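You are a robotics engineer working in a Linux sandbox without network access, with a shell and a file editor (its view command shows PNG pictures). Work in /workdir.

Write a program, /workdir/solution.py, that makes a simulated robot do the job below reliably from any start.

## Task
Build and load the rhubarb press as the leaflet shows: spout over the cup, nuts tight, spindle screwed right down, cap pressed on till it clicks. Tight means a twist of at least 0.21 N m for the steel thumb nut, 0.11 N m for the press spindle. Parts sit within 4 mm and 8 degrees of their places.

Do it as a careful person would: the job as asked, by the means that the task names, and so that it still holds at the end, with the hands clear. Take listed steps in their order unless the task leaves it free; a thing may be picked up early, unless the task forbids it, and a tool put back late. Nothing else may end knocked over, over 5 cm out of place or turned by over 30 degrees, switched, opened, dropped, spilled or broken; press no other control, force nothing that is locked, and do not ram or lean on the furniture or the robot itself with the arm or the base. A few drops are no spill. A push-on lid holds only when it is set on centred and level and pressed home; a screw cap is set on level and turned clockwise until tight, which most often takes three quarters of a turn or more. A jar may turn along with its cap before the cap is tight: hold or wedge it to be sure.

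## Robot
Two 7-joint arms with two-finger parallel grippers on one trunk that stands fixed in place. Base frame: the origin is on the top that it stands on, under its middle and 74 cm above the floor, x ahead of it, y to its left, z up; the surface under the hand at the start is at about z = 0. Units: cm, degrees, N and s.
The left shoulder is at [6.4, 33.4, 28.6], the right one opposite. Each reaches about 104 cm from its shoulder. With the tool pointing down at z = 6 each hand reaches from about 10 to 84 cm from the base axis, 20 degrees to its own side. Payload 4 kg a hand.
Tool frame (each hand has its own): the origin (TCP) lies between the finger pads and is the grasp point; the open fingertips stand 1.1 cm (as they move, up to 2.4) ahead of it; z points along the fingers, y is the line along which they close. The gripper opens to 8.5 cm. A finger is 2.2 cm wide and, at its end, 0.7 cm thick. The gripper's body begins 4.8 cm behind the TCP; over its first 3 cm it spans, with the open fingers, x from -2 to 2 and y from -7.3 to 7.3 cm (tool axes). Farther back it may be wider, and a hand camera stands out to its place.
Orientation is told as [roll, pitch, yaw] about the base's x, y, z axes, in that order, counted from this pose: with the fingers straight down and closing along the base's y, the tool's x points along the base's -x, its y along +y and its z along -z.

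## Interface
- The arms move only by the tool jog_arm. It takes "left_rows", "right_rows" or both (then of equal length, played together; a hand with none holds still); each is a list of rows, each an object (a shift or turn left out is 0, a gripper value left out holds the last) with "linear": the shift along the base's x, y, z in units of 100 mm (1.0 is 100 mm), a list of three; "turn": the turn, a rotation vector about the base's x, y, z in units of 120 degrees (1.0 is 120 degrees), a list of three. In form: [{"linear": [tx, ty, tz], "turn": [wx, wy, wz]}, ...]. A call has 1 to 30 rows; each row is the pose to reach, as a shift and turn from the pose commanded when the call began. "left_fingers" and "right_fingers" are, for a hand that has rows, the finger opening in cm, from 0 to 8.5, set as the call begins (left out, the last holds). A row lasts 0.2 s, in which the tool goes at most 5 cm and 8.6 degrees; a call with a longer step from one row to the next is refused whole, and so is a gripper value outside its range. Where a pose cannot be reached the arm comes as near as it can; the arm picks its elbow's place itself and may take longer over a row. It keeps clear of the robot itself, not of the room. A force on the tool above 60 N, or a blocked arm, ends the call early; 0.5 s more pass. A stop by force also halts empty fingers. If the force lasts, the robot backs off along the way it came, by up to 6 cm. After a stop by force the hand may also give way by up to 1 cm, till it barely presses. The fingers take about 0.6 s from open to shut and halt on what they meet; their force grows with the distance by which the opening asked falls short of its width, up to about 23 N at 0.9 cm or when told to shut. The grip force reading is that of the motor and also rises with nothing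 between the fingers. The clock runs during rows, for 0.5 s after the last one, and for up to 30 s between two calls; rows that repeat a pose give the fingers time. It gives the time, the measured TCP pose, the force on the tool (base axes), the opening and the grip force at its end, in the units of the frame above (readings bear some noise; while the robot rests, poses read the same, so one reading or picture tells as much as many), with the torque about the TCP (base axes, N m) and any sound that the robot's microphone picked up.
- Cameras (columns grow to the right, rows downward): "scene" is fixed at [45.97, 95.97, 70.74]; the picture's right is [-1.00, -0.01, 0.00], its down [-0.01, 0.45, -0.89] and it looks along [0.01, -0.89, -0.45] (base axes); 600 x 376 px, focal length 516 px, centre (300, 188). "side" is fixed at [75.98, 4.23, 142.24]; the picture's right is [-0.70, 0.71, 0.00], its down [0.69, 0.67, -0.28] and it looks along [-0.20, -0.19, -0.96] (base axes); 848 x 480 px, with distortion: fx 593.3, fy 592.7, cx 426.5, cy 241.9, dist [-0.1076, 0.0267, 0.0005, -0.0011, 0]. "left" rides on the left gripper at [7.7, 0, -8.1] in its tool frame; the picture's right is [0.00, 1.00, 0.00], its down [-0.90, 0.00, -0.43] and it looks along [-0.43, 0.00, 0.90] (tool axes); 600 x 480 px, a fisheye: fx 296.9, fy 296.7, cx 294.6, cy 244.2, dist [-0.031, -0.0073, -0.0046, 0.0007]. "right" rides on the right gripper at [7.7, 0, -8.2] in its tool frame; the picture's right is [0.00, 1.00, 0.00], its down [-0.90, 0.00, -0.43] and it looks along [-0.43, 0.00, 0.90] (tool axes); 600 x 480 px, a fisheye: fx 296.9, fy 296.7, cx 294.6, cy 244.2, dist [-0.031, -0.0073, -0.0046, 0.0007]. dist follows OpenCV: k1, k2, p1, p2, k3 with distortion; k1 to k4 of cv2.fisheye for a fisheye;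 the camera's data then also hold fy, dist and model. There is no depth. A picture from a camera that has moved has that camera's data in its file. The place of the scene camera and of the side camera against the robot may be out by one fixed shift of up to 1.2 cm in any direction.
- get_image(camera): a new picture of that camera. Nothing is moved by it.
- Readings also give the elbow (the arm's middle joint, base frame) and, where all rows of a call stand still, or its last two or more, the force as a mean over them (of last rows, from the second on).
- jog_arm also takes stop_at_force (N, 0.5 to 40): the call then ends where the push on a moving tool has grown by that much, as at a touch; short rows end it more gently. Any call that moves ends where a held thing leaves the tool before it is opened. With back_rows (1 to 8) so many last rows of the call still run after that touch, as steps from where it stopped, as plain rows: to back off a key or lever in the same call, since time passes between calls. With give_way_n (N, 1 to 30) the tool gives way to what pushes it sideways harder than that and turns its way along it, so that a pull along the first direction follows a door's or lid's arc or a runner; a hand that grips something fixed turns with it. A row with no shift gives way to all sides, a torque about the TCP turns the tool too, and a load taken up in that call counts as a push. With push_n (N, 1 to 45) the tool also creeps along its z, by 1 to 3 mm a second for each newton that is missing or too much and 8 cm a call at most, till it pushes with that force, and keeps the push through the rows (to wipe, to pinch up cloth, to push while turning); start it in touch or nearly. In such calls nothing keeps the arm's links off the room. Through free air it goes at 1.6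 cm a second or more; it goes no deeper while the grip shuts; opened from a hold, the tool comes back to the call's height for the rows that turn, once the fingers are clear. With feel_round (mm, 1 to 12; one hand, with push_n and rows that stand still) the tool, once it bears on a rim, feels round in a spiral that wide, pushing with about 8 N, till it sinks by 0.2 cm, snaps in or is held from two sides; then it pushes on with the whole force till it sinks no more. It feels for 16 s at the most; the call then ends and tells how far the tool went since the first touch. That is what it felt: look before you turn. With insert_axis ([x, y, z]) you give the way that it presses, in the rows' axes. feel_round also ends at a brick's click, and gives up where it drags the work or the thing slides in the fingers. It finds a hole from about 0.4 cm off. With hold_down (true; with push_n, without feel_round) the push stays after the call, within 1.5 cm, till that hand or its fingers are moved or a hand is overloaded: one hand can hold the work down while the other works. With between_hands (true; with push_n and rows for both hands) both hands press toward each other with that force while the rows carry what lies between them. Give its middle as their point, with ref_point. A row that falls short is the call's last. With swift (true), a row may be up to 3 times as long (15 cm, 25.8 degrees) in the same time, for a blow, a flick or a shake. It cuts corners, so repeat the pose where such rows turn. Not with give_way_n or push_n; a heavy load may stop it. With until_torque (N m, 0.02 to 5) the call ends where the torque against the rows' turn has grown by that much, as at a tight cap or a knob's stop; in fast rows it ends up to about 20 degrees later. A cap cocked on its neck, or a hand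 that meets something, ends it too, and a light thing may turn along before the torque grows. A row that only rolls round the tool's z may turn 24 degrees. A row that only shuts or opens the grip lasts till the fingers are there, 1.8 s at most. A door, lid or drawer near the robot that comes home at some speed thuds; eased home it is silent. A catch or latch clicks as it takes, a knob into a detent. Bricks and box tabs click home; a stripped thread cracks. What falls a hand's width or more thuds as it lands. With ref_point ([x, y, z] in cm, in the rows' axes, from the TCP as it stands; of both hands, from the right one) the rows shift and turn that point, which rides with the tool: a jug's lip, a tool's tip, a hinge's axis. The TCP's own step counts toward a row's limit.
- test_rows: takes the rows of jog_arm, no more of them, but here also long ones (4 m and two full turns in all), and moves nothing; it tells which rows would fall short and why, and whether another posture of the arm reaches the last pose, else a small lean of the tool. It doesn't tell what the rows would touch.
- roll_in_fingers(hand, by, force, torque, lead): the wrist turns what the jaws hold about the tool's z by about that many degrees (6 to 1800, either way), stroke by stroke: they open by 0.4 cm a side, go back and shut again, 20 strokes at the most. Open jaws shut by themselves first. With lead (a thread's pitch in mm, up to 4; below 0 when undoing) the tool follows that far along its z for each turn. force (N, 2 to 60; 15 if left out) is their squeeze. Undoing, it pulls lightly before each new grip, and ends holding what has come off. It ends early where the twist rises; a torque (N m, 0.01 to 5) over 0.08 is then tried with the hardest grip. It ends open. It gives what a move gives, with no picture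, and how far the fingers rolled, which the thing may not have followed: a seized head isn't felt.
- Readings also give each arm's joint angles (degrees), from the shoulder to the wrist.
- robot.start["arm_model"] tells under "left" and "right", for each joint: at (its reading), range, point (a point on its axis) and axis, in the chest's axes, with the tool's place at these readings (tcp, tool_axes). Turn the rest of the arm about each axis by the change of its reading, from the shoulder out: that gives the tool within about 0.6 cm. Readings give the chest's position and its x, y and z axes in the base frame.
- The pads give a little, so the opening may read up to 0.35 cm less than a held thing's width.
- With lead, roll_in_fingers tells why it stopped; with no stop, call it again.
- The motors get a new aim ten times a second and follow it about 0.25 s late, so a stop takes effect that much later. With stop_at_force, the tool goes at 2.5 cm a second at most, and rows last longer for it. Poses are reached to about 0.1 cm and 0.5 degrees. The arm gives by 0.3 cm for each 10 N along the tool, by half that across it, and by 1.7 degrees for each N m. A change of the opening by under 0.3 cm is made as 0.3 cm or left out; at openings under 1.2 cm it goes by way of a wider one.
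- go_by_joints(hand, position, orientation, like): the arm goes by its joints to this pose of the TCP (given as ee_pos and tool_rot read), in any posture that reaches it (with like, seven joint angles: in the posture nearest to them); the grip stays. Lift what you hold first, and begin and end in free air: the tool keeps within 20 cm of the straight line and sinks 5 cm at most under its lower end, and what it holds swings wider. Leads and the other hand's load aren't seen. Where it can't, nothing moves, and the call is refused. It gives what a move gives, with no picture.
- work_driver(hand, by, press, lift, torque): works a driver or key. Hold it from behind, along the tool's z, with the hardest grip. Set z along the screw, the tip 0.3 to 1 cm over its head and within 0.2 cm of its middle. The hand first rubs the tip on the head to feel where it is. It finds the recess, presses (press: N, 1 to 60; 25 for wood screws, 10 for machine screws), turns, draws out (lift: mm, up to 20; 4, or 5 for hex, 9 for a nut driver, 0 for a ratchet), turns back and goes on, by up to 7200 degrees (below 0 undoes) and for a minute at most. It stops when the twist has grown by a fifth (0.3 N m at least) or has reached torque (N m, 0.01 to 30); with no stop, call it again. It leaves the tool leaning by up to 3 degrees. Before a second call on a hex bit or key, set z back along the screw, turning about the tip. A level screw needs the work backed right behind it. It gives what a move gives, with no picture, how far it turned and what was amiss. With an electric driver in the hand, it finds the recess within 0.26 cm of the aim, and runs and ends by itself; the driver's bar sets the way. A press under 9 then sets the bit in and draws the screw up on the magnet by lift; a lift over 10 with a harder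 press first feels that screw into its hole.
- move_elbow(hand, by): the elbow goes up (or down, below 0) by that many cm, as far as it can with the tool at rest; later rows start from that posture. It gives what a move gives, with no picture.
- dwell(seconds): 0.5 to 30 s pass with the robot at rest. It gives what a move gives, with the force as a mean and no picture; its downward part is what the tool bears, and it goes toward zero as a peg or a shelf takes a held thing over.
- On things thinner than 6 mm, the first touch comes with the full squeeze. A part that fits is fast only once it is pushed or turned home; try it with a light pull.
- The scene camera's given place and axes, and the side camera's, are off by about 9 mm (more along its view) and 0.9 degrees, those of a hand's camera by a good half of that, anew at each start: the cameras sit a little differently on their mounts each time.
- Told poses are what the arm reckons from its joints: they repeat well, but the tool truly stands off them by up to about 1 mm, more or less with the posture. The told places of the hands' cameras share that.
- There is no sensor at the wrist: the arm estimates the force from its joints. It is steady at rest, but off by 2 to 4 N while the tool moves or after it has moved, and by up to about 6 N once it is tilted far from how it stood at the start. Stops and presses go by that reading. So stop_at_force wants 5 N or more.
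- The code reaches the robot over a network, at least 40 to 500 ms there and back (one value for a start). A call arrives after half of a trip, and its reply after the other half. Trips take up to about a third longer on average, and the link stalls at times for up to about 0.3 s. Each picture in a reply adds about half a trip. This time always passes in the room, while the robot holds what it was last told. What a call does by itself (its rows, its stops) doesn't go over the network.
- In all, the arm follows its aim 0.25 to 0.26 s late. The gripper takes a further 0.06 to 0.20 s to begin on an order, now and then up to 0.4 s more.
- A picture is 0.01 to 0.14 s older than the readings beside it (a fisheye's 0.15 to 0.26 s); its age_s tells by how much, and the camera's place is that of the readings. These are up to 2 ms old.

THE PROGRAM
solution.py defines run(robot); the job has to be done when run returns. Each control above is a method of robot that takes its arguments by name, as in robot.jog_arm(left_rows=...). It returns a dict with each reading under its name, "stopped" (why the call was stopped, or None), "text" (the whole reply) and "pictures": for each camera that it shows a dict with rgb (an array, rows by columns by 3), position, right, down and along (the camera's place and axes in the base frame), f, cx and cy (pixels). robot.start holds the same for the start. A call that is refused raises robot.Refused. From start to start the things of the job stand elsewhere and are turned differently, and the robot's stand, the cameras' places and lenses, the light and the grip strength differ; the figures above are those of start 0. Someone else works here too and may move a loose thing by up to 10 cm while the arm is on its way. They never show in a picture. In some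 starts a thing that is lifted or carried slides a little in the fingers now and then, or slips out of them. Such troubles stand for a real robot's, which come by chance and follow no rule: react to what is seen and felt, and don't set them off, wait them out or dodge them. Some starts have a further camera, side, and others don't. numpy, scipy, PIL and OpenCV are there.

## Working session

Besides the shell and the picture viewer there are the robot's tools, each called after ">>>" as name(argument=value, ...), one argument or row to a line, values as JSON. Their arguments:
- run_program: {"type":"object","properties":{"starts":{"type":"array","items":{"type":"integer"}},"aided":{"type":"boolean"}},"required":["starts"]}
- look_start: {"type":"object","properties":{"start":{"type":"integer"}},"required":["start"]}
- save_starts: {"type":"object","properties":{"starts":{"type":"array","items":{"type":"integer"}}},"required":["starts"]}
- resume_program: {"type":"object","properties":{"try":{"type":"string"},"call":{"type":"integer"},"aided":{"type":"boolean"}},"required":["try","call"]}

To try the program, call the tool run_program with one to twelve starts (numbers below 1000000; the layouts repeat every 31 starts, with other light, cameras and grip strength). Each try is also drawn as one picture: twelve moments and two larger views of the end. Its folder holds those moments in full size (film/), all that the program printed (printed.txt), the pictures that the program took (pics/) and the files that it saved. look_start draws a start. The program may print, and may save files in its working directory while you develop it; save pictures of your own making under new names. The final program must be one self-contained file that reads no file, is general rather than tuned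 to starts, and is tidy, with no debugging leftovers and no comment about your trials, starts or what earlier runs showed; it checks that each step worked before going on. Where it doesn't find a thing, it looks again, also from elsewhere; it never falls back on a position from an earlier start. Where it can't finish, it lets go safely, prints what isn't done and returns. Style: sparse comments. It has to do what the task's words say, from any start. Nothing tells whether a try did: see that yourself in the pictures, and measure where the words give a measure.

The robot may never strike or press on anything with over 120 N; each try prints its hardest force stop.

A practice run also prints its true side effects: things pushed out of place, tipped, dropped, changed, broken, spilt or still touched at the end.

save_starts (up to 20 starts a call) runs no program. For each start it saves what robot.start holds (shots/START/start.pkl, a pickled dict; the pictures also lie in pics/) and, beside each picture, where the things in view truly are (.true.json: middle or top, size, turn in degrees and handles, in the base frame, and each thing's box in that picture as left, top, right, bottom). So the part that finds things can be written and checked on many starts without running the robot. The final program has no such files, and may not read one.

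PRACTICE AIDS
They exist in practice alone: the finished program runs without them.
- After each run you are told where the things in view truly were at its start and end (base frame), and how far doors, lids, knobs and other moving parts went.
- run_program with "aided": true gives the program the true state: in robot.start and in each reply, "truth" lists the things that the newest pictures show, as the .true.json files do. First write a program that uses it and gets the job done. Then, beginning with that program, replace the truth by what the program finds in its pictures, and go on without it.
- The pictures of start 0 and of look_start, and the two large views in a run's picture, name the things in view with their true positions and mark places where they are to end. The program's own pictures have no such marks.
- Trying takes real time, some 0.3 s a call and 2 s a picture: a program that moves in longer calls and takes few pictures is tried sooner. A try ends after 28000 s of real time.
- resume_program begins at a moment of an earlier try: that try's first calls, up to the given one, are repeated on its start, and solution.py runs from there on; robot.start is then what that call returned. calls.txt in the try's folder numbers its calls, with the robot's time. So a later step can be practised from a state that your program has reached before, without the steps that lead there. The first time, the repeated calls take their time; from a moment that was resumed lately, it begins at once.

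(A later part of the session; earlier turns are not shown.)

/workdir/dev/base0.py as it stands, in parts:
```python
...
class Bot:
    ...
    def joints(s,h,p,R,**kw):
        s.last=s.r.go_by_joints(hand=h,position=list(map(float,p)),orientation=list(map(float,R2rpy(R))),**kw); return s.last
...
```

View /workdir/pics/m1.png

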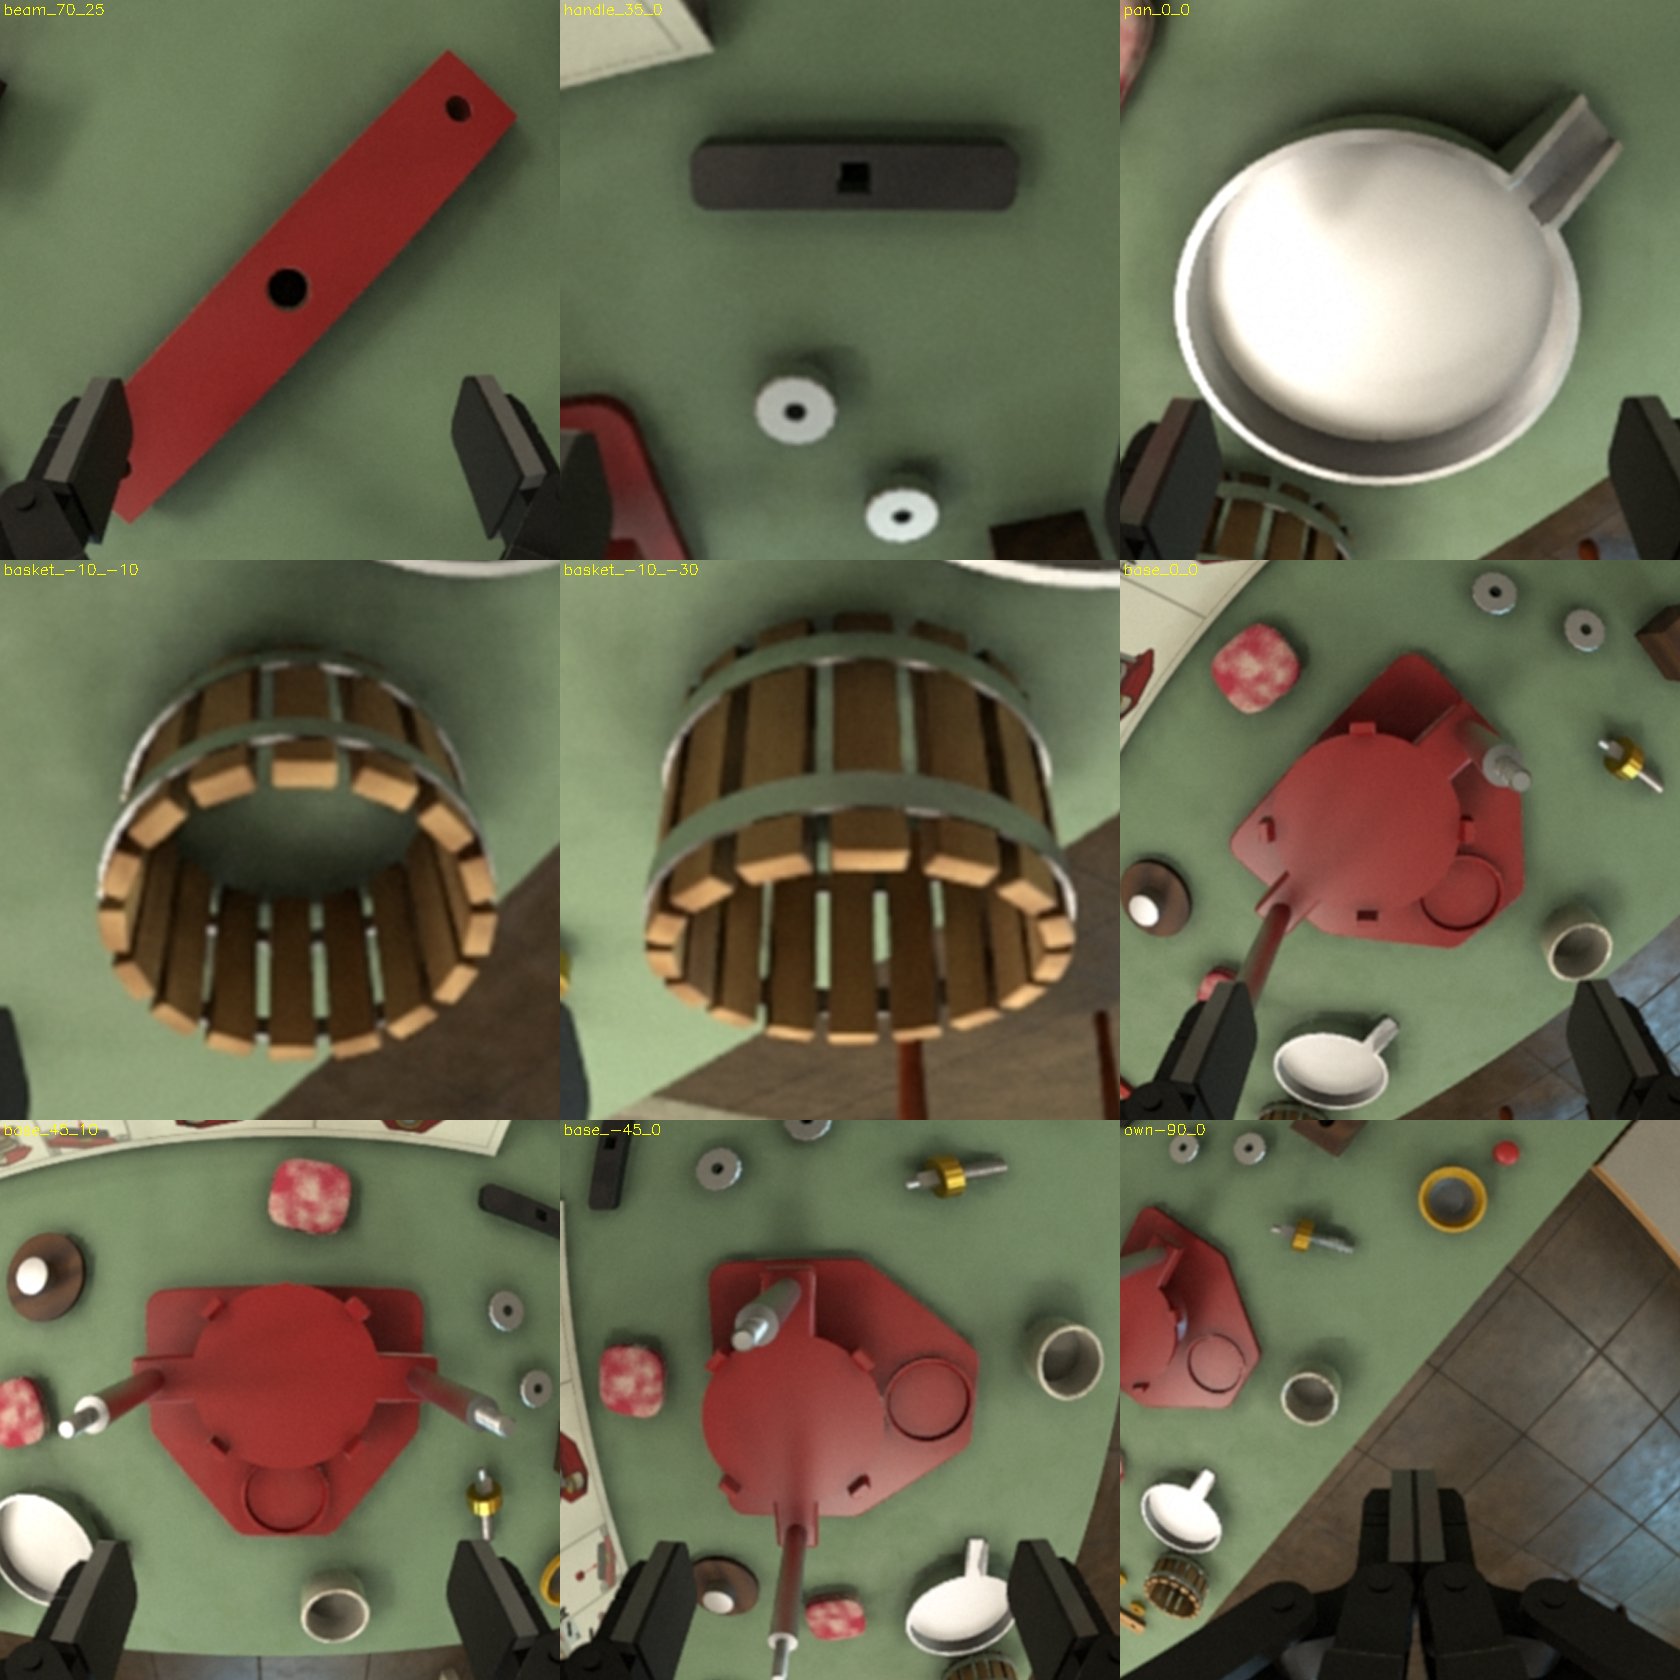

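View /workdir/pics/m2.png

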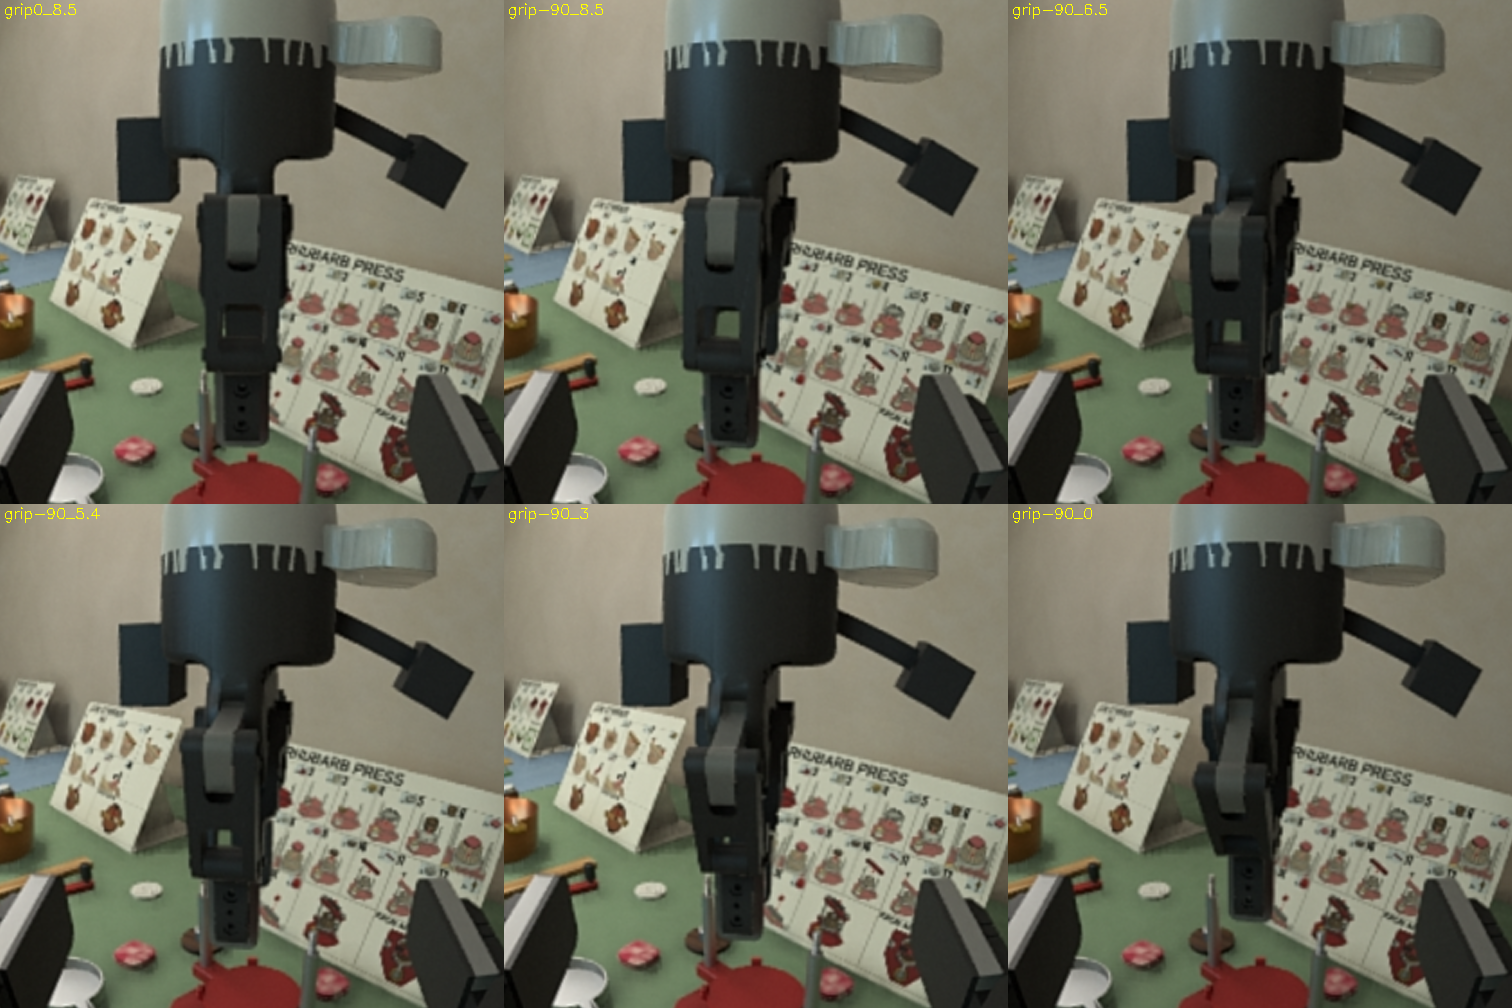

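```bash
cd /workdir; python3 - <<'EOF'
import pickle,numpy as np
L=pickle.load(open('runs/005_start0/ex1.pkl','rb'))
for k,e in L.items():
    if k.startswith(('grip','own')): continue
    p=e['pose']; print(k.ljust(16),p['right_ee_pos'],p['right_tool_rot'],p['right_joint angles'],p['right_elbow'],p['right_contact_force'])
print(L['cap_45_0']['text']); print(L['cap_45_0']['truth'][0])
from scipy.spatial.transform import Rotation as Rot
R0=np.diag([-1.,1,-1])
for k in ['cap_45_0','cap_45_25','cup_0_0','base_45_10','basket_-10_-30']:
    e=L[k]; c=e['pictures']['right']; p=e['pose']
    R=Rot.from_euler('xyz',p['right_tool_rot'],degrees=True).as_matrix()@R0
    print(R.T@(c['position']-p['right_ee_pos']), R.T@c['along'], R.T@c['right'])
for s in range(0,31,3):
    d=pickle.load(open(f'shots/{s}/start.pkl','rb'))
    for h in ('left','right'):
        c=d['pictures'][h]; R=Rot.from_euler('xyz',d[h+'_tool_rot'],degrees=True).as_matrix()@R0
        print(s,h,(R.T@(c['position']-d[h+'_ee_pos'])).round(2),(R.T@c['along']).round(3),c['f'],c['cx'],c['cy'],c['rgb'].shape,c['dist'],c['model'])
EOF
```

```text
strainer_45_0    [39.09, 0.71, 7.64] [0.0, 0.2, 45.0] [87.7, 67.1, 84.1, 100.8, -68.2, 80.6, -124.9] [8.7, 5.9, 44.4] [-0.6, 0.5, -0.7]
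strainer_45_25   [41.02, 2.49, 6.15] [0.0, 24.7, 45.0] [69.7, 70.4, 63.4, 64.2, -47.5, 97.8, -149.4] [20.7, 4.01, 42.21] [-0.4, 3.2, -0.6]
cap_45_0         [35.31, 6.22, 7.26] [-0.2, -0.2, 45.2] [90.2, 56.7, 66.9, 97.6, -56.9, 66.4, -141.5] [6.8, 2.52, 51.2] [-0.2, 0.3, -0.4]
cap_45_25        [37.08, 8.06, 5.81] [0.1, 24.8, 45.1] [70.8, 68.0, 51.7, 59.1, -41.9, 96.0, -161.6] [19.6, 3.81, 43.81] [-0.9, 1.3, -0.5]
spindle_45_0     [40.91, -11.88, 7.73] [-0.2, -0.2, 45.4] [66.2, 41.1, 52.7, 113.7, -44.7, 47.8, -122.8] [17.99, -7.71, 60.01] [-0.2, 0.3, 0.0]
spindle_45_25    [42.82, -10.05, 6.23] [0.0, 25.0, 45.3] [62.0, 60.8, 53.8, 82.0, -33.8, 82.0, -139.1] [24.01, -0.7, 48.69] [0.2, 1.4, -0.7]
spindle_9_0      [41.15, -12.18, 7.8] [0.1, -0.3, 8.9] [70.7, 46.0, 62.8, 113.7, -52.1, 54.3, -151.8] [16.99, -4.3, 57.39] [-0.7, 0.9, 0.1]
spindle_9_25     [43.84, -11.86, 6.29] [-0.1, 24.7, 8.8] [53.4, 61.9, 57.5, 83.3, -45.6, 88.5, -159.6] [28.9, -3.5, 48.0] [-0.1, 1.1, 0.0]
cup_0_0          [55.79, -15.06, 8.08] [0.0, 0.1, 0.1] [52.1, 56.6, 61.9, 88.1, -52.5, 68.1, -160.0] [28.5, -5.59, 51.3] [-1.0, 0.3, -0.1]
cup_0_25         [58.43, -15.07, 6.71] [-0.1, 25.1, 0.0] [32.6, 73.9, 60.9, 45.7, -55.0, 106.8, -173.2] [40.6, -11.81, 39.71] [0.5, 1.7, -0.3]
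beam_70_0        [19.31, 2.65, 9.04] [0.1, 0.2, 70.1] [112.6, 43.4, 66.3, 117.8, -50.7, 54.5, -128.2] [-4.42, -5.59, 58.71] [-1.3, 0.2, -1.0]
beam_70_25       [20.51, 5.9, 5.81] [0.0, 25.1, 69.7] [100.4, 63.4, 61.2, 86.0, -42.3, 85.9, -142.4] [0.01, 4.42, 46.9] [-0.5, 0.7, -0.8]
nut_60_0         [31.37, -15.97, 7.1] [-0.1, 0.2, 59.8] [75.3, 34.9, 58.0, 132.3, -50.1, 39.0, -99.9] [13.01, -9.5, 62.8] [0.1, 0.5, 0.5]
nut_60_25        [32.67, -13.71, 5.66] [-0.1, 25.0, 60.0] [78.8, 55.8, 59.8, 106.7, -34.3, 67.5, -123.2] [13.69, 1.31, 51.79] [0.1, 1.0, -0.8]
handle_35_0      [21.48, -25.95, 15.54] [-0.1, 0.2, 35.3] [171.0, 6.0, 156.7, 145.0, -3.3, 40.7, -156.4] [1.7, -30.49, 70.39] [0.5, -0.5, 0.6]
handle_35_25     [23.62, -24.42, 5.59] [0.1, 25.0, 35.0] [73.9, 52.6, 68.1, 130.7, -42.0, 60.7, -118.6] [16.31, -0.8, 53.6] [-0.3, 1.5, 0.6]
plate_-45_0      [52.12, -50.54, 7.73] [-0.1, -0.1, -45.2] [18.1, 61.3, 74.5, 96.5, -61.9, 73.1, -155.0] [41.71, -22.38, 48.29] [-0.2, -0.4, -0.9]
plate_-45_25     [54.02, -52.38, 6.24] [0.0, 25.1, -44.9] [-4.5, 70.2, 59.9, 60.0, -52.6, 100.9, -170.0] [45.59, -37.01, 42.33] [1.1, 0.4, -0.1]
bag_-45_0        [62.05, -45.56, 7.18] [0.0, 0.0, -44.9] [20.9, 74.5, 85.7, 78.0, -74.0, 89.2, -168.5] [44.41, -19.51, 39.2] [-1.1, -0.5, -0.8]
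pan_0_0          [69.56, -34.98, 7.4] [-0.1, 0.1, -0.3] [24.6, 76.9, 85.6, 60.2, -76.4, 92.8, -144.9] [43.91, -16.89, 37.51] [-0.7, 0.1, -0.8]
basket_-10_-10   [78.6, -41.07, 12.28] [0.1, -9.8, -10.2] [12.7, 75.0, 85.5, 41.4, -79.9, 89.0, -161.3] [46.09, -25.1, 38.9] [-0.3, 0.0, 0.7]
basket_-10_-30   [77.16, -40.89, 9.9] [0.0, -29.9, -10.1] [29.4, 74.6, 84.2, 81.5, -94.9, 64.7, -133.9] [42.0, -13.99, 39.1] [-2.1, -1.3, -0.5]
base_0_0         [43.22, -28.95, 24.58] [0.2, 0.3, 0.1] [60.1, 52.6, 107.7, 105.1, -49.2, 94.7, -127.2] [24.02, -4.39, 53.67] [-0.5, -0.1, -0.2]
base_45_10       [46.24, -29.41, 24.85] [0.0, 9.9, 45.2] [56.5, 49.3, 93.2, 92.9, -39.4, 91.7, -96.8] [24.91, -6.69, 55.62] [-0.4, 0.9, -0.4]
base_-45_0       [44.21, -26.45, 24.53] [0.0, 0.2, -44.9] [58.8, 62.3, 115.5, 103.1, -55.9, 105.6, -169.5] [26.72, -1.71, 47.6] [0.9, 0.4, -1.2]
taken
{'name': 'press base', 'centre': [46.7, -28.9, 9.2], 'size': [20.0, 19.0, 18.4], 'yaw': 135.0, 'tilt': 0, 'foot_top_z': [0.0, 18.4]}
[ 7.67915356 -0.05817159 -8.1667017 ] [-4.29946812e-01  2.96093503e-04  9.02810761e-01] [-1.07738722e-03  9.99995706e-01 -8.86865184e-04]
[ 7.73427727 -0.05722802 -8.1913723 ] [-4.31159162e-01 -1.12401180e-04  9.02259067e-01] [-2.26848114e-04  9.99991719e-01  9.82673485e-05]
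[ 7.67442799 -0.03663071 -8.21661812] [-4.30377867e-01  6.51601064e-04  9.02650224e-01] [-6.43409197e-04  1.00000040e+00 -1.10112464e-03]
[ 7.70960032 -0.02789987 -8.18639631] [-4.31175234e-01  2.60925413e-04  9.02304350e-01] [-4.96968599e-04  1.00006515e+00 -5.94292784e-04]
[ 7.63823742 -0.01718938 -8.18732763] [-0.42980841 -0.00144768  0.90293824] [-1.30483406e-03  9.99970404e-01  8.65666854e-04]
0 left [ 7.69  0.09 -8.12] [-0.43  -0.     0.903] 296.9 294.6 244.2 (480, 600, 3) [-0.031  -0.0073 -0.0046  0.0007] fisheye
0 right [ 7.68 -0.01 -8.18] [-0.43  -0.001  0.903] 296.9 294.6 244.2 (480, 600, 3) [-0.031  -0.0073 -0.0046  0.0007] fisheye
3 left [ 7.74  0.08 -8.12] [-0.43  -0.001  0.903] 296.9 294.6 244.2 (480, 600, 3) [-0.031  -0.0073 -0.0046  0.0007] fisheye
3 right [ 7.65 -0.02 -8.21] [-0.431 -0.001  0.902] 296.9 294.6 244.2 (480, 600, 3) [-0.031  -0.0073 -0.0046  0.0007] fisheye
6 left [ 7.65 -0.07 -8.09] [-0.431  0.001  0.902] 296.9 294.6 244.2 (480, 600, 3) [-0.031  -0.0073 -0.0046  0.0007] fisheye
6 right [ 7.76  0.01 -8.2 ] [-0.43   0.001  0.903] 296.9 294.6 244.2 (480, 600, 3) [-0.031  -0.0073 -0.0046  0.0007] fisheye
9 left [ 7.62 -0.02 -8.09] [-0.431 -0.001  0.902] 296.9 294.6 244.2 (480, 600, 3) [-0.031  -0.0073 -0.0046  0.0007] fisheye
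9 right [ 7.72 -0.02 -8.2 ] [-0.431 -0.001  0.902] 296.9 294.6 244.2 (480, 600, 3) [-0.031  -0.0073 -0.0046  0.0007] fisheye
12 left [ 7.72  0.07 -8.09] [-0.431  0.001  0.902] 296.9 294.6 244.2 (480, 600, 3) [-0.031  -0.0073 -0.0046  0.0007] fisheye
12 right [ 7.64 -0.03 -8.21] [-0.431  0.001  0.902] 296.9 294.6 244.2 (480, 600, 3) [-0.031  -0.0073 -0.0046  0.0007] fisheye
15 left [ 7.71 -0.06 -8.13] [-0.429  0.001  0.903] 296.9 294.6 244.2 (480, 600, 3) [-0.031  -0.0073 -0.0046  0.0007] fisheye
15 right [ 7.7   0.05 -8.2 ] [-0.429  0.001  0.903] 296.9 294.6 244.2 (480, 600, 3) [-0.031  -0.0073 -0.0046  0.0007] fisheye
18 left [ 7.61  0.05 -8.09] [-0.43   0.     0.903] 296.9 294.6 244.2 (480, 600, 3) [-0.031  -0.0073 -0.0046  0.0007] fisheye
18 right [ 7.7  -0.03 -8.2 ] [-0.43  -0.     0.903] 296.9 294.6 244.2 (480, 600, 3) [-0.031  -0.0073 -0.0046  0.0007] fisheye
21 left [ 7.66 -0.06 -8.11] [-0.432  0.     0.902] 296.9 294.6 244.2 (480, 600, 3) [-0.031  -0.0073 -0.0046  0.0007] fisheye
21 right [ 7.74  0.02 -8.2 ] [-0.431  0.001  0.902] 296.9 294.6 244.2 (480, 600, 3) [-0.031  -0.0073 -0.0046  0.0007] fisheye
24 left [ 7.67  0.02 -8.11] [-0.429 -0.001  0.903] 296.9 294.6 244.2 (480, 600, 3) [-0.031  -0.0073 -0.0046  0.0007] fisheye
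24 right [ 7.68 -0.02 -8.17] [-0.43  -0.001  0.903] 296.9 294.6 244.2 (480, 600, 3) [-0.031  -0.0073 -0.0046  0.0007] fisheye
27 left [ 7.72 -0.06 -8.11] [-0.431 -0.001  0.902] 296.9 294.6 244.2 (480, 600, 3) [-0.031  -0.0073 -0.0046  0.0007] fisheye
27 right [ 7.7   0.04 -8.2 ] [-0.43  -0.001  0.903] 296.9 294.6 244.2 (480, 600, 3) [-0.031  -0.0073 -0.0046  0.0007] fisheye
30 left [ 7.72 -0.08 -8.13] [-0.43   0.001  0.903] 296.9 294.6 244.2 (480, 600, 3) [-0.031  -0.0073 -0.0046  0.0007] fisheye
30 right [ 7.73  0.03 -8.21] [-0.431  0.     0.902] 296.9 294.6 244.2 (480, 600, 3) [-0.031  -0.0073 -0.0046  0.0007] fisheye
```

```bash
mkdir -p /workdir/src && cd /workdir && cat > src/a_geom.py <<'EOF'
"""Builds and loads the rhubarb press, in the leaflet's order. Lengths are in cm."""
import itertools
import math

import cv2
import numpy as np
from scipy import ndimage
from scipy.spatial.transform import Rotation

# ---------------------------------------------------------------- frames

DOWN = np.diag([-1.0, 1.0, -1.0])
UP = np.array([0.0, 0.0, 1.0])


def unit(v):
    v = np.asarray(v, float)
    return v / np.maximum(np.linalg.norm(v, axis=-1, keepdims=True), 1e-12)


def wrap(angle, period=360.0):
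    return (angle + period / 2) % period - period / 2


def heading(v):
    return math.degrees(math.atan2(v[1], v[0]))


def rot(axis, degrees):
    return Rotation.from_rotvec(np.eye(3)["xyz".index(axis)] * degrees, degrees=True).as_matrix()


def frame(place=(0, 0, 0), axes=np.eye(3)):
    T = np.eye(4)
    T[:3, :3], T[:3, 3] = axes, place
    return T


def flat(x, y, z=0.0, yaw=0.0):
    return frame((x, y, z), rot("z", yaw))


def twist(v):
    """Frame from a shift and a rotation vector in radians."""
    return frame(v[:3], Rotation.from_rotvec(v[3:]).as_matrix())


def inv(T):
    return frame(-T[:3, :3].T @ T[:3, 3], T[:3, :3].T)


def apply(T, points):
    return np.asarray(points, float) @ T[:3, :3].T + T[:3, 3]


def shifted(T, by):
    return frame(T[:3, 3] + by, T[:3, :3])


def raised(T, dz):
    return shifted(T, UP * dz)


def yaw_of(T):
    return heading(T[:3, 0])


def lean_of(T):
    return math.degrees(math.acos(np.clip(T[2, 2], -1, 1)))


def turn_between(A, B):
    return Rotation.from_matrix(B[:3, :3] @ A[:3, :3].T).as_rotvec(degrees=True)


def apart(A, B):
    return float(np.linalg.norm(A[:2, 3] - B[:2, 3]))


def between(A, B, t):
    R = Rotation.from_rotvec(turn_between(A, B) * t, degrees=True).as_matrix()
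    return frame(A[:3, 3] + t * (B[:3, 3] - A[:3, 3]), R @ A[:3, :3])


def tool_frame(place, yaw, pitch=0.0):
    """Tool pose whose camera looks toward yaw; a pitch below 0 swings the fingers that way too."""
    return frame(place, rot("z", yaw) @ rot("y", pitch) @ DOWN)


def reading_frame(reply, side):
    R = Rotation.from_euler("xyz", reply[side + "_tool_rot"], degrees=True).as_matrix()
    return frame(reply[side + "_ee_pos"], R @ DOWN)


EOF
cat > src/b_arm.py <<'EOF'
# ---------------------------------------------------------------- arm model

class Arm:
    """Kinematics of one arm, for many postures at a time."""

    def __init__(self, start, side):
        model = start["arm_model"][side]
        chest = frame(start["chest position"], np.array(start["chest axes"]).T)
        self.at = np.array(model["at"])
        self.low, self.high = np.array(model["range"]).T
        self.points = apply(chest, model["point"])
        self.axes = unit(np.array(model["axis"]) @ chest[:3, :3].T)
        self.tool = chest @ frame(model["tcp"], Rotation.from_matrix(np.array(model["tool_axes"]).T).as_matrix())
        self.cross = np.array([np.cross(np.eye(3), a) for a in self.axes])
        tool, points, axes = (v[0] for v in self.chain(np.zeros((1, 7))))
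        self.sign = np.sign([axes[i, 1 if i % 2 else 2] for i in range(7)])
        self.straight = tool[:3, :3]
        self.shoulder = np.array([*points[0, :2], points[1, 2]])
        self.upper, self.fore = points[3, 2] - points[1, 2], points[5, 2] - points[3, 2]
        self.wrist = tool[2, 3] - points[5, 2]

    def chain(self, q):
        """Tool frames, and the points and axes of the joints."""
        a = np.radians(np.atleast_2d(q) - self.at)
        n = len(a)
        R, t = np.tile(np.eye(3), (n, 1, 1)), np.zeros((n, 3))
        points, axes = np.empty((n, 7, 3)), np.empty((n, 7, 3))
        for i, K in enumerate(self.cross):
            points[:, i], axes[:, i] = R @ self.points[i] + t, R @ self.axes[i]
            R = R @ (np.eye(3) + np.sin(a[:, i, None, None]) * K + (1 - np.cos(a[:, i, None, None])) * (K @ K))
            t = points[:, i] - R @ self.points[i]
        T = np.tile(np.eye(4), (n, 1, 1))
        T[:, :3, :3], T[:, :3, 3] = R, t
        return T @ self.tool, points, axes

    def refine(self, q, goals, free=np.ones(7), rounds=8):
        """Postures near q that reach the goals, and which of them do."""
        q = np.array(q, float)
        for _ in range(rounds + 1):
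            T, points, axes = self.chain(q)
            turn = Rotation.from_matrix(goals[:, :3, :3] @ T[:, :3, :3].transpose(0, 2, 1)).as_rotvec()
            error = np.hstack([goals[:, :3, 3] - T[:, :3, 3], 30 * turn])
            miss = np.linalg.norm(error, axis=1)
            if miss.max() < 0.02:
                break
            J = np.concatenate([np.cross(axes, T[:, None, :3, 3] - points), 30 * axes], 2) * free[:, None]
            step = J @ np.linalg.solve(J.transpose(0, 2, 1) @ J + 0.3 * np.eye(6), error[..., None])
            q += np.clip(np.degrees(step[..., 0]), -20, 20)
        return q, miss < 0.1

    def solve(self, goals, swivel=0.0, flip=False):
        """Elbow-up postures with the third joint at swivel, and how far they keep from their limits."""
        goals = np.asarray(goals).reshape(-1, 4, 4)
        w = goals[:, :3, 3] - self.wrist * goals[:, :3, 2] - self.shoulder
        bend = np.arccos(np.clip(((w ** 2).sum(1) - self.upper ** 2 - self.fore ** 2) / (2 * self.upper * self.fore), -1, 1))
        s = math.radians(swivel)
        a, b, c = self.fore * np.sin(bend) * math.cos(s), self.fore * np.sin(bend) * math.sin(s), self.upper + self.fore * np.cos(bend)
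        lift = np.arccos(np.clip(w[:, 2] / np.hypot(a, c), -1, 1)) - np.arctan2(a, c)
        swing = np.arctan2(w[:, 1], w[:, 0]) - np.arctan2(b, a * np.cos(lift) + c * np.sin(lift))
        forearm = Rotation.from_euler("ZYZ", np.c_[swing, lift, np.full(len(w), s)]) * Rotation.from_euler("Y", bend[:, None])
        M = forearm.as_matrix().transpose(0, 2, 1) @ goals[:, :3, :3] @ self.straight.T
        roll = np.arctan2(M[:, 1, 2], M[:, 0, 2])
        roll = np.where((np.abs(roll) > math.pi / 2) != flip, roll - np.copysign(math.pi, roll), roll)
        M = Rotation.from_euler("Z", -roll[:, None]).as_matrix() @ M
        q = np.degrees(np.c_[swing, lift, np.full(len(w), s), bend, roll,
                             np.arctan2(M[:, 0, 2], M[:, 2, 2]), np.arctan2(M[:, 1, 0], M[:, 1, 1])]) * self.sign
        q, ok = self.refine(q, goals, np.array([1, 1, 0, 1, 1, 1, 1.0]))
        q = wrap(q)
        return q, np.where(ok, self.slack(q), -1.0)

    def slack(self, q):
        """Least room to a joint limit, as a share of the room wanted."""
        wanted = np.array([10, 8, 10, 2.5, 10, 4, 12.0])
        room = np.minimum(q - self.low, self.high - q)
        room[..., 3] = np.minimum(self.high[3] - q[..., 3], (q[..., 3] - 12) / 4)
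        return (room / wanted).min(-1)


EOF
python3 - <<'EOF'
exec(open('src/a_geom.py').read()); exec(open('src/b_arm.py').read())
import pickle,time
np.set_printoptions(precision=1,suppress=True,linewidth=150)
d=pickle.load(open('shots/0/start.pkl','rb'))
for side in ('left','right'):
    A=Arm(d,side); print(A.sign,A.shoulder,A.upper,A.fore,A.wrist,A.straight)
    G=[tool_frame((50,-30 if side=='right' else 30,10),y,p) for y,p in [(0,0),(45,0),(90,20),(180,0),(-90,-30),(-20,0)]]
    t=time.time(); print(*A.solve(G),sep='\n'); print(A.solve(G,30)[0],time.time()-t)
L=pickle.load(open('runs/005_start0/ex1.pkl','rb'))
for k,e in list(L.items())[14::4]:
    p=e['pose']; T=A.chain(p['right_joint angles'])[0][0]; M=reading_frame(p,'right'); print((T[:3,3]-M[:3,3]).round(2)*10,turn_between(T,M))
EOF
```

```text
[-1.  1.  1.  1.  1.  1.  1.] [ 6.  33.  28.6] 42.07808725884248 31.435610753709653 30.949999315366227 [[-1.  0. -0.]
 [-0. -1.  0.]
 [-0.  0.  1.]]
[[   3.7   32.7    0.   104.4   -0.    42.9  176.3]
 [   3.7   32.7    0.   104.4   -0.    42.9  131.3]
 [  -9.9   35.2    0.   104.3  -27.2   47.5  119.7]
 [   3.7   32.7    0.   104.4   -0.    42.9   -3.7]
 [ -16.    38.6    0.   103.1  -36.7   53.6  -47.8]
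 [   3.7   32.7    0.   104.4   -0.    42.9 -163.7]]
[-0.1  3.6  4.6  9.2  9.1  0.9]
[[  24.1   34.8   30.   105.3  -23.4   46.1 -162. ]
 [  24.1   34.8   30.   105.3  -23.4   46.1  153. ]
 [  10.2   37.5   30.   105.2  -45.6   57.3  136.3]
 [  24.1   34.8   30.   105.3  -23.4   46.1   18. ]
 [   3.7   41.1   30.   103.9  -53.    65.9  -33.6]
 [  24.1   34.8   30.   105.3  -23.4   46.1 -142. ]] 0.0019927024841308594
[ 1.  1. -1.  1. -1.  1. -1.] [  6.  -33.   28.6] 42.07948757199613 31.43741212477127 30.95005804243911 [[-1.  0.  0.]
 [-0. -1. -0.]
 [ 0. -0.  1.]]
[[   3.7   32.7    0.   104.5   -0.    42.9  176.3]
 [   3.7   32.6    0.   104.5   -0.    42.9 -138.7]
 [  17.    36.4    0.   101.5   24.9   50.9 -124.4]
 [   3.7   32.6    0.   104.5   -0.    42.9   -3.7]
 [  22.6   40.3    0.    99.    33.    57.9   45.3]
 [   3.7   32.7    0.   104.5   -0.    42.9  156.3]]
[-0.1  3.   4.2  9.2  8.7  1.6]
[[ -16.3   36.7  -30.   103.7   24.4   46.2  154. ]
 [ -16.3   36.7  -30.   103.7   24.4   46.2 -161. ]
 [  -2.4   40.6  -30.   100.7   44.2   60.5 -141.2]
 [ -16.3   36.6  -30.   103.7   24.4   46.2  -26. ]
 [   3.8   44.7  -30.    98.2   50.6   69.8   30.4]
 [ -16.3   36.7  -30.   103.7   24.4   46.2  134. ]] 0.0013403892517089844
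[-0.3  0.4 -0.4] [-0.1 -0.  -0.1]
[ 0.1 -0.6 -0.6] [0.  0.  0.1]
[-0.2  0.2 -0.2] [ 0.  -0.  -0.1]
[ 0.4 -0.1  0.1] [-0.1  0.   0. ]
[ 0.4 -0.3 -0.2] [ 0.1  0.  -0. ]
[ 0.3  0.5 -0.2] [ 0.  0. -0.]
[-0.2  0.1 -0.1] [ 0. -0.  0.]
```

```bash
cd /workdir && cat > dev/ex_base.py <<'EOF'
import pickle
CAM=frame((7.7,0,-8.15),np.array([[0,1,0],[-.9027,0,-.4304],[-.4304,0,.9027]]).T)
class Bot:
    def __init__(s,robot):
        s.r=robot; s.last=robot.start; s.arm={h:Arm(robot.start,h) for h in('left','right')}; s.log={}
    def pose(s,h): return reading_frame(s.last,h)
    def q(s,h): return np.array(s.last[h+'_joint angles'])
    def line(s,h,G,step=4.,**kw):
        A=s.pose(h); d=G[:3,3]-A[:3,3]; w=turn_between(A,G)
        n=int(max(1,np.ceil(np.linalg.norm(d)/step),np.ceil(np.linalg.norm(w)/8)))
        rows=[{'linear':list(d*(i+1)/n/10),'turn':list(w*(i+1)/n/120)} for i in range(n)]
        s.last=s.r.jog_arm(**{h+'_rows':rows},**kw); return s.last
    def joints(s,h,G):
        for sw in (0,20,-20,40,-40,60,-60):
            q,sl=s.arm[h].solve(G,sw)
            if sl[0]>0.6: break
        else:
            print('no IK'); return False
        t=s.last['clock']; q0=s.q(h)
        try: s.last=s.r.go_by_joints(hand=h,position=list(G[:3,3]),orientation=list(Rotation.from_matrix(G[:3,:3]@DOWN).as_euler('xyz',degrees=True)),like=list(q[0]))
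        except s.r.Refused as e: print('refused',e); return False
        print('joints',q[0].round(),(s.q(h)-q[0]).round(1),'dq',np.abs(q0-q[0]).max().round(),'t',round(s.last['clock']-t,1),(s.pose(h)[:3,3]-G[:3,3]).round(2),s.last['stopped']); return True
    def safe(s,h,G,zs=27):
        A=s.pose(h)
        if A[2,3]<zs: s.line(h,raised(A,zs-A[2,3]))
        if not s.joints(h,raised(G,max(0,zs-G[2,3]))): return False
        s.line(h,G); return True
    def snap(s,c,name):
        r=s.r.get_image(camera=c); s.log[name]=dict(r); s.log[name]['pose']={k:v for k,v in s.last.items() if k!='pictures'}
    def dump(s,f): pickle.dump(s.log,open(f,'wb'))
def looking(at,yaw,pitch,dist):
    T=tool_frame((0,0,0),yaw,pitch); C=T@CAM
    return shifted(T,np.array(at)-dist*C[:3,2]-C[:3,3])
def truths(r):
    T={}
    for t in r['truth']:
        n=t['name'].split()[-1]
        T[n+('2' if n in T else '')]=t
    return T
EOF
cat src/a_geom.py src/b_arm.py dev/ex_base.py > solution.py; cat >> solution.py <<'EOF'
def run(robot):
    np.set_printoptions(suppress=True,linewidth=200)
    b=Bot(robot); T=truths(robot.start)
    b.joints('left',tool_frame((40,45,40),-60))
    b.joints('right',tool_frame((45,-5,38),90))
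    b.joints('left',looking([45,-5,41],-90,-55,21))
    for g in (8.5,6.5,5.4,3,1.5,0):
        r=b.line('right',b.pose('right'),right_fingers=g); b.last=robot.dwell(seconds=0.6)
        b.snap('left',f'grip_{g}')
    b.joints('left',tool_frame((30,50,45),-60))
    b.joints('right',tool_frame((35,-10,27),130))
    for g in (0,1.5,3,5.4,6.5,8.5):
        r=b.line('right',b.pose('right'),right_fingers=g); b.last=robot.dwell(seconds=0.6)
        b.snap('right',f'own_{g}')
    c=np.array([44.2,-31.4,10])
    for yaw,pitch,d in [(45,0,27),(90,0,27),(135,0,27),(180,0,27),(225,0,27),(270,0,27),(315,0,27),(315,25,27),(225,25,27),(135,25,27),(45,25,27),(135,-20,32),(225,-20,32),(315,-20,32)]:
        if b.safe('right',looking(c,yaw,pitch,d)): b.snap('right',f'base_{yaw}_{pitch}')
    for n,at,yaw,pitch,d in [('low',[44.2,-31.4,8],225,-40,30),('post',[38.3,-25.5,16],225,-30,14),('post',[38.3,-25.5,16],225,25,18),('post',[38.3,-25.5,16],315,-30,14),
        ('ring',[50.5,-25,2],225,-15,17),('disc',[63.4,-65.4,.5],315,0,16),('disc',[63.4,-65.4,.5],270,25,16),('disc',[63.4,-65.4,.5],315,-30,16),
        ('holder',[30.5,-9.1,4.6],135,25,16),('holder',[30.5,-9.1,4.6],200,-10,16),('strainer',[38.6,.1,1.3],200,-35,17),('cup',[55,-15.1,1.8],180,-35,17),('spindle',[40.4,-12.4,1.4],189,-35,17),
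        ('spindle',[40.4,-12.4,1.4],189,25,15),('pan',[68.7,-35,1],270,-30,20),('pan',[68.7,-35,1],270,20,20),('plate',[51.6,-50,1],240,-20,17),('basket',[81.2,-41.6,3],330,-5,17)]:
        G=looking(at,yaw,pitch,d); print(n,G[:3,3])
        if b.safe('right',G): b.snap('right',f'{n}_{yaw}_{pitch}')
    b.dump('ex2.pkl')
EOF
```

```text
(no output)
```

>>> run_program(
  starts=[0],
)

```text
start 0: the program crashed; ended at 0 s after 0 calls; force stops 0; side effects: none; picture: runs/006_start0/film.png
truly, at the start (base frame, cm): press base middle [46.7, -28.9, 9.2], turned 135.0 degrees; juice cup middle [55.0, -15.1, 1.8], turned 80.0 degrees; juice strainer middle [38.6, 0.1, 1.3], turned 140.0 degrees; juice pan middle [68.7, -35.0, 1.1], turned -137.0 degrees; press basket middle [81.2, -41.6, 2.9], turned 146.0 degrees; rhubarb pulp bag middle [61.4, -44.9, 0.9], turned 146.0 degrees; drain disc middle [63.4, -65.4, 0.5], turned 34.0 degrees; rhubarb pulp bag middle [34.0, -38.9, 0.9], turned 35.0 degrees; press plate middle [51.6, -50.0, 1.4], turned -123.0 degrees; press beam middle [19.4, 2.7, 0.9], turned 26.0 degrees; press handle middle [20.8, -26.4, 0.7], turned -55.0 degrees; steel thumb nut middle [31.0, -16.7, 0.8], turned -29.0 degrees; steel thumb nut middle [29.1, -23.1, 0.8], turned -8.0 degrees; press spindle middle [40.4, -12.4, 1.4], turned 99.0 degrees; spindle cap middle [34.7, 5.6, 0.9], turned 128.0 degrees; rhubarb press leaflet middle [28.1, -53.8, 13.3], turned 135.0 degrees
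truly, at the end (base frame, cm): press base middle [46.7, -28.9, 9.2], turned 135.0 degrees; juice cup middle [55.0, -15.1, 1.8], turned 80.0 degrees; juice strainer middle [38.6, 0.1, 1.3], turned 140.0 degrees; juice pan middle [68.7, -35.0, 1.1], turned -137.0 degrees; press basket middle [81.2, -41.6, 2.9], turned 146.0 degrees; rhubarb pulp bag middle [61.4, -44.9, 0.9], turned 146.0 degrees; drain disc middle [63.4, -65.4, 0.5], turned 34.0 degrees; rhubarb pulp bag middle [34.0, -38.9, 0.9], turned 35.0 degrees; press plate middle [51.6, -50.0, 1.4], turned -123.0 degrees; press beam middle [19.4, 2.7, 0.9], turned 26.0 degrees; press handle middle [20.8, -26.4, 0.7], turned -55.0 degrees; steel thumb nut middle [31.0, -16.7, 0.8], turned -29.0 degrees; steel thumb nut middle [29.1, -23.1, 0.8], turned -8.0 degrees; press spindle middle [40.4, -12.4, 1.4], turned 99.0 degrees; spindle cap middle [34.7, 5.6, 0.9], turned 128.0 degrees; rhubarb press leaflet middle [28.1, -53.8, 13.3], turned 135.0 degrees
Traceback (most recent call last):
  File "solution.py", line 214, in run
    b=Bot(robot); T=truths(robot.start)
                    ~~~~~~^^^^^^^^^^^^^
  File "solution.py", line 208, in truths
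    for t in r['truth']:
             ~^^^^^^^^^
KeyError: 'truth'
```

>>> run_program(
  starts=[0],
  aided=true,
)

```text
start 0: the program ran to its end; ended at 229 s after 144 calls; force stops 0; side effects: none; picture: runs/007_start0/film.png
truly, at the start (base frame, cm): press base middle [46.7, -28.9, 9.2], turned 135.0 degrees; juice cup middle [55.0, -15.1, 1.8], turned 80.0 degrees; juice strainer middle [38.6, 0.1, 1.3], turned 140.0 degrees; juice pan middle [68.7, -35.0, 1.1], turned -137.0 degrees; press basket middle [81.2, -41.6, 2.9], turned 146.0 degrees; rhubarb pulp bag middle [61.4, -44.9, 0.9], turned 146.0 degrees; drain disc middle [63.4, -65.4, 0.5], turned 34.0 degrees; rhubarb pulp bag middle [34.0, -38.9, 0.9], turned 35.0 degrees; press plate middle [51.6, -50.0, 1.4], turned -123.0 degrees; press beam middle [19.4, 2.7, 0.9], turned 26.0 degrees; press handle middle [20.8, -26.4, 0.7], turned -55.0 degrees; steel thumb nut middle [31.0, -16.7, 0.8], turned -29.0 degrees; steel thumb nut middle [29.1, -23.1, 0.8], turned -8.0 degrees; press spindle middle [40.4, -12.4, 1.4], turned 99.0 degrees; spindle cap middle [34.7, 5.6, 0.9], turned 128.0 degrees; rhubarb press leaflet middle [28.1, -53.8, 13.3], turned 135.0 degrees
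truly, at the end (base frame, cm): press base middle [46.7, -28.9, 9.2], turned 135.0 degrees; juice cup middle [55.0, -15.1, 1.8], turned 80.0 degrees; juice strainer middle [38.6, 0.1, 1.3], turned 140.0 degrees; juice pan middle [68.7, -35.0, 1.1], turned -137.0 degrees; press basket middle [81.2, -41.6, 2.9], turned 146.0 degrees; rhubarb pulp bag middle [61.4, -44.9, 0.9], turned 146.0 degrees; drain disc middle [63.4, -65.4, 0.5], turned 34.0 degrees; rhubarb pulp bag middle [34.0, -38.9, 0.9], turned 35.0 degrees; press plate middle [51.6, -50.0, 1.4], turned -123.0 degrees; press beam middle [19.4, 2.7, 0.9], turned 26.0 degrees; press handle middle [20.8, -26.4, 0.7], turned -55.0 degrees; steel thumb nut middle [31.0, -16.7, 0.8], turned -29.0 degrees; steel thumb nut middle [29.1, -23.1, 0.8], turned -8.0 degrees; press spindle middle [40.4, -12.4, 1.4], turned 99.0 degrees; spindle cap middle [34.7, 5.6, 0.9], turned 128.0 degrees; rhubarb press leaflet middle [28.1, -53.8, 13.3], turned 135.0 degrees
 0. 59.  9. 99. 27.] [-0.3  0.1 -0.8 -0.1  0.4  0.1 -0.1] dq 57.0 t 3.7 [0.01 0.02 0.07] None
joints [ 40.   0.   0. 116.  22.  63.  85.] [-2.3 -0.  -2.4  0.1  0.2 -0.1 -0.5] dq 58.0 t 3.8 [-0.04  0.02  0.01] None
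low [ 55.62771948 -19.97228052  19.15177833]
no IK
post [ 38.8613205  -24.9386795   20.72374881]
joints [23. 27.  0. 87. 11. 95. 20.] [-0.3 -0.2 -0.4  0.2  0.1 -0.3  0.1] dq 66.0 t 4.2 [-0.01 -0.03  0.02] None
post [ 35.91009326 -27.88990674  23.35977183]
joints [-12.  -9.   0. 128. -27.  50.  72.] [ 1.8  0.1  1.4 -0.   0.3 -0.3 -0.4] dq 53.0 t 3.4 [ 0.04 -0.02 -0.08] None
post [ 37.7386795  -24.9386795   20.72374881]
joints [ 42.   2.   0. 120.  35.  61.  75.] [-1.6  0.1 -1.6 -0.   0.1  0.  -0.2] dq 61.0 t 3.9 [ 0.01 -0.   -0.04] None
ring [ 51.55521063 -23.94478937   9.04988511]
joints [16. 33.  0. 71.  7. 90. 28.] [ 0.3 -0.1  0.2  0.2  0.2 -0.3 -0.1] dq 50.0 t 3.1 [0.02 0.02 0.  ] None
disc [ 63.97530208 -65.97530208   6.7932    ]
no IK
disc [ 63.4        -68.79699326   5.85973395]
no IK
disc [ 61.67324402 -63.67324402   6.35687107]
joints [-24.  28.   0.  84.  16.  41. 149.] [-2.1  0.2 -3.2 -0.2  2.4  0.4 -2.1] dq 121.0 t 6.7 [ 0.01 -0.01  0.04] None
holder [28.09796303 -6.69796303  9.95973395]
joints [  70.   14.    0.  104.   23.   75. -124.] [ 0.3  0.   0.5 -0.1 -0.2  0.1  0.3] dq 272.0 t 14.3 [ 0.   -0.   -0.01] None
holder [30.77397972 -9.00027954 10.93887231]
joints [ 41.  14.   0.  98.  -4.  77. -20.] [-1.8  0.1 -2.3  0.   0.5 -0.1 -0.6] dq 104.0 t 6.0 [-0.01  0.   -0.02] None
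strainer [42.18351745  1.40429368  7.41433069]
no IK
cup [ 58.81349961 -15.1          7.91433069]
no IK
spindle [ 44.16654911 -11.80343723   7.51433069]
joints [ 23.  45.   0.  56.  -9. 113. -15.] [ 0.2 -0.1  0.5  0.1 -0.1 -0.2  0.2] dq 42.0 t 2.6 [ 0.01 -0.02 -0.02] None
spindle [ 37.0363576  -12.93274862   5.75971501]
joints [ 45.  -2.   0. 122.  22.  42. -50.] [-2.7  0.2 -2.5 -0.4 -0.3  0.3  0.2] dq 71.0 t 4.3 [-0.01 -0.01  0.02] None
pan [ 68.7        -29.26164893   9.1231156 ]
joints [17. 54.  0. 35. 29. 99. 76.] [-0.6 -0.2 -1.9  0.5  1.3 -0.1 -0.6] dq 126.0 t 7.1 [-0.04  0.01 -0.04] None
pan [ 68.7        -37.5341266   10.61727001]
joints [-14.  52.   0.  35. -20.  97. 102.] [-0.4  0.2 -1.9 -0.4  1.8 -0.  -0.6] dq 48.0 t 3.1 [ 0.03 -0.02  0.03] None
plate [ 52.65052627 -48.18043513   7.89299625]
joints [-7. 31.  0. 74. 18. 83. 63.] [ 0.3 -0.1  0.3  0.2 -0.1 -0.2 -0. ] dq 38.0 t 2.7 [0.01 0.02 0.03] None
basket [ 80.98745814 -41.4772889   10.20191551]
no IK
```

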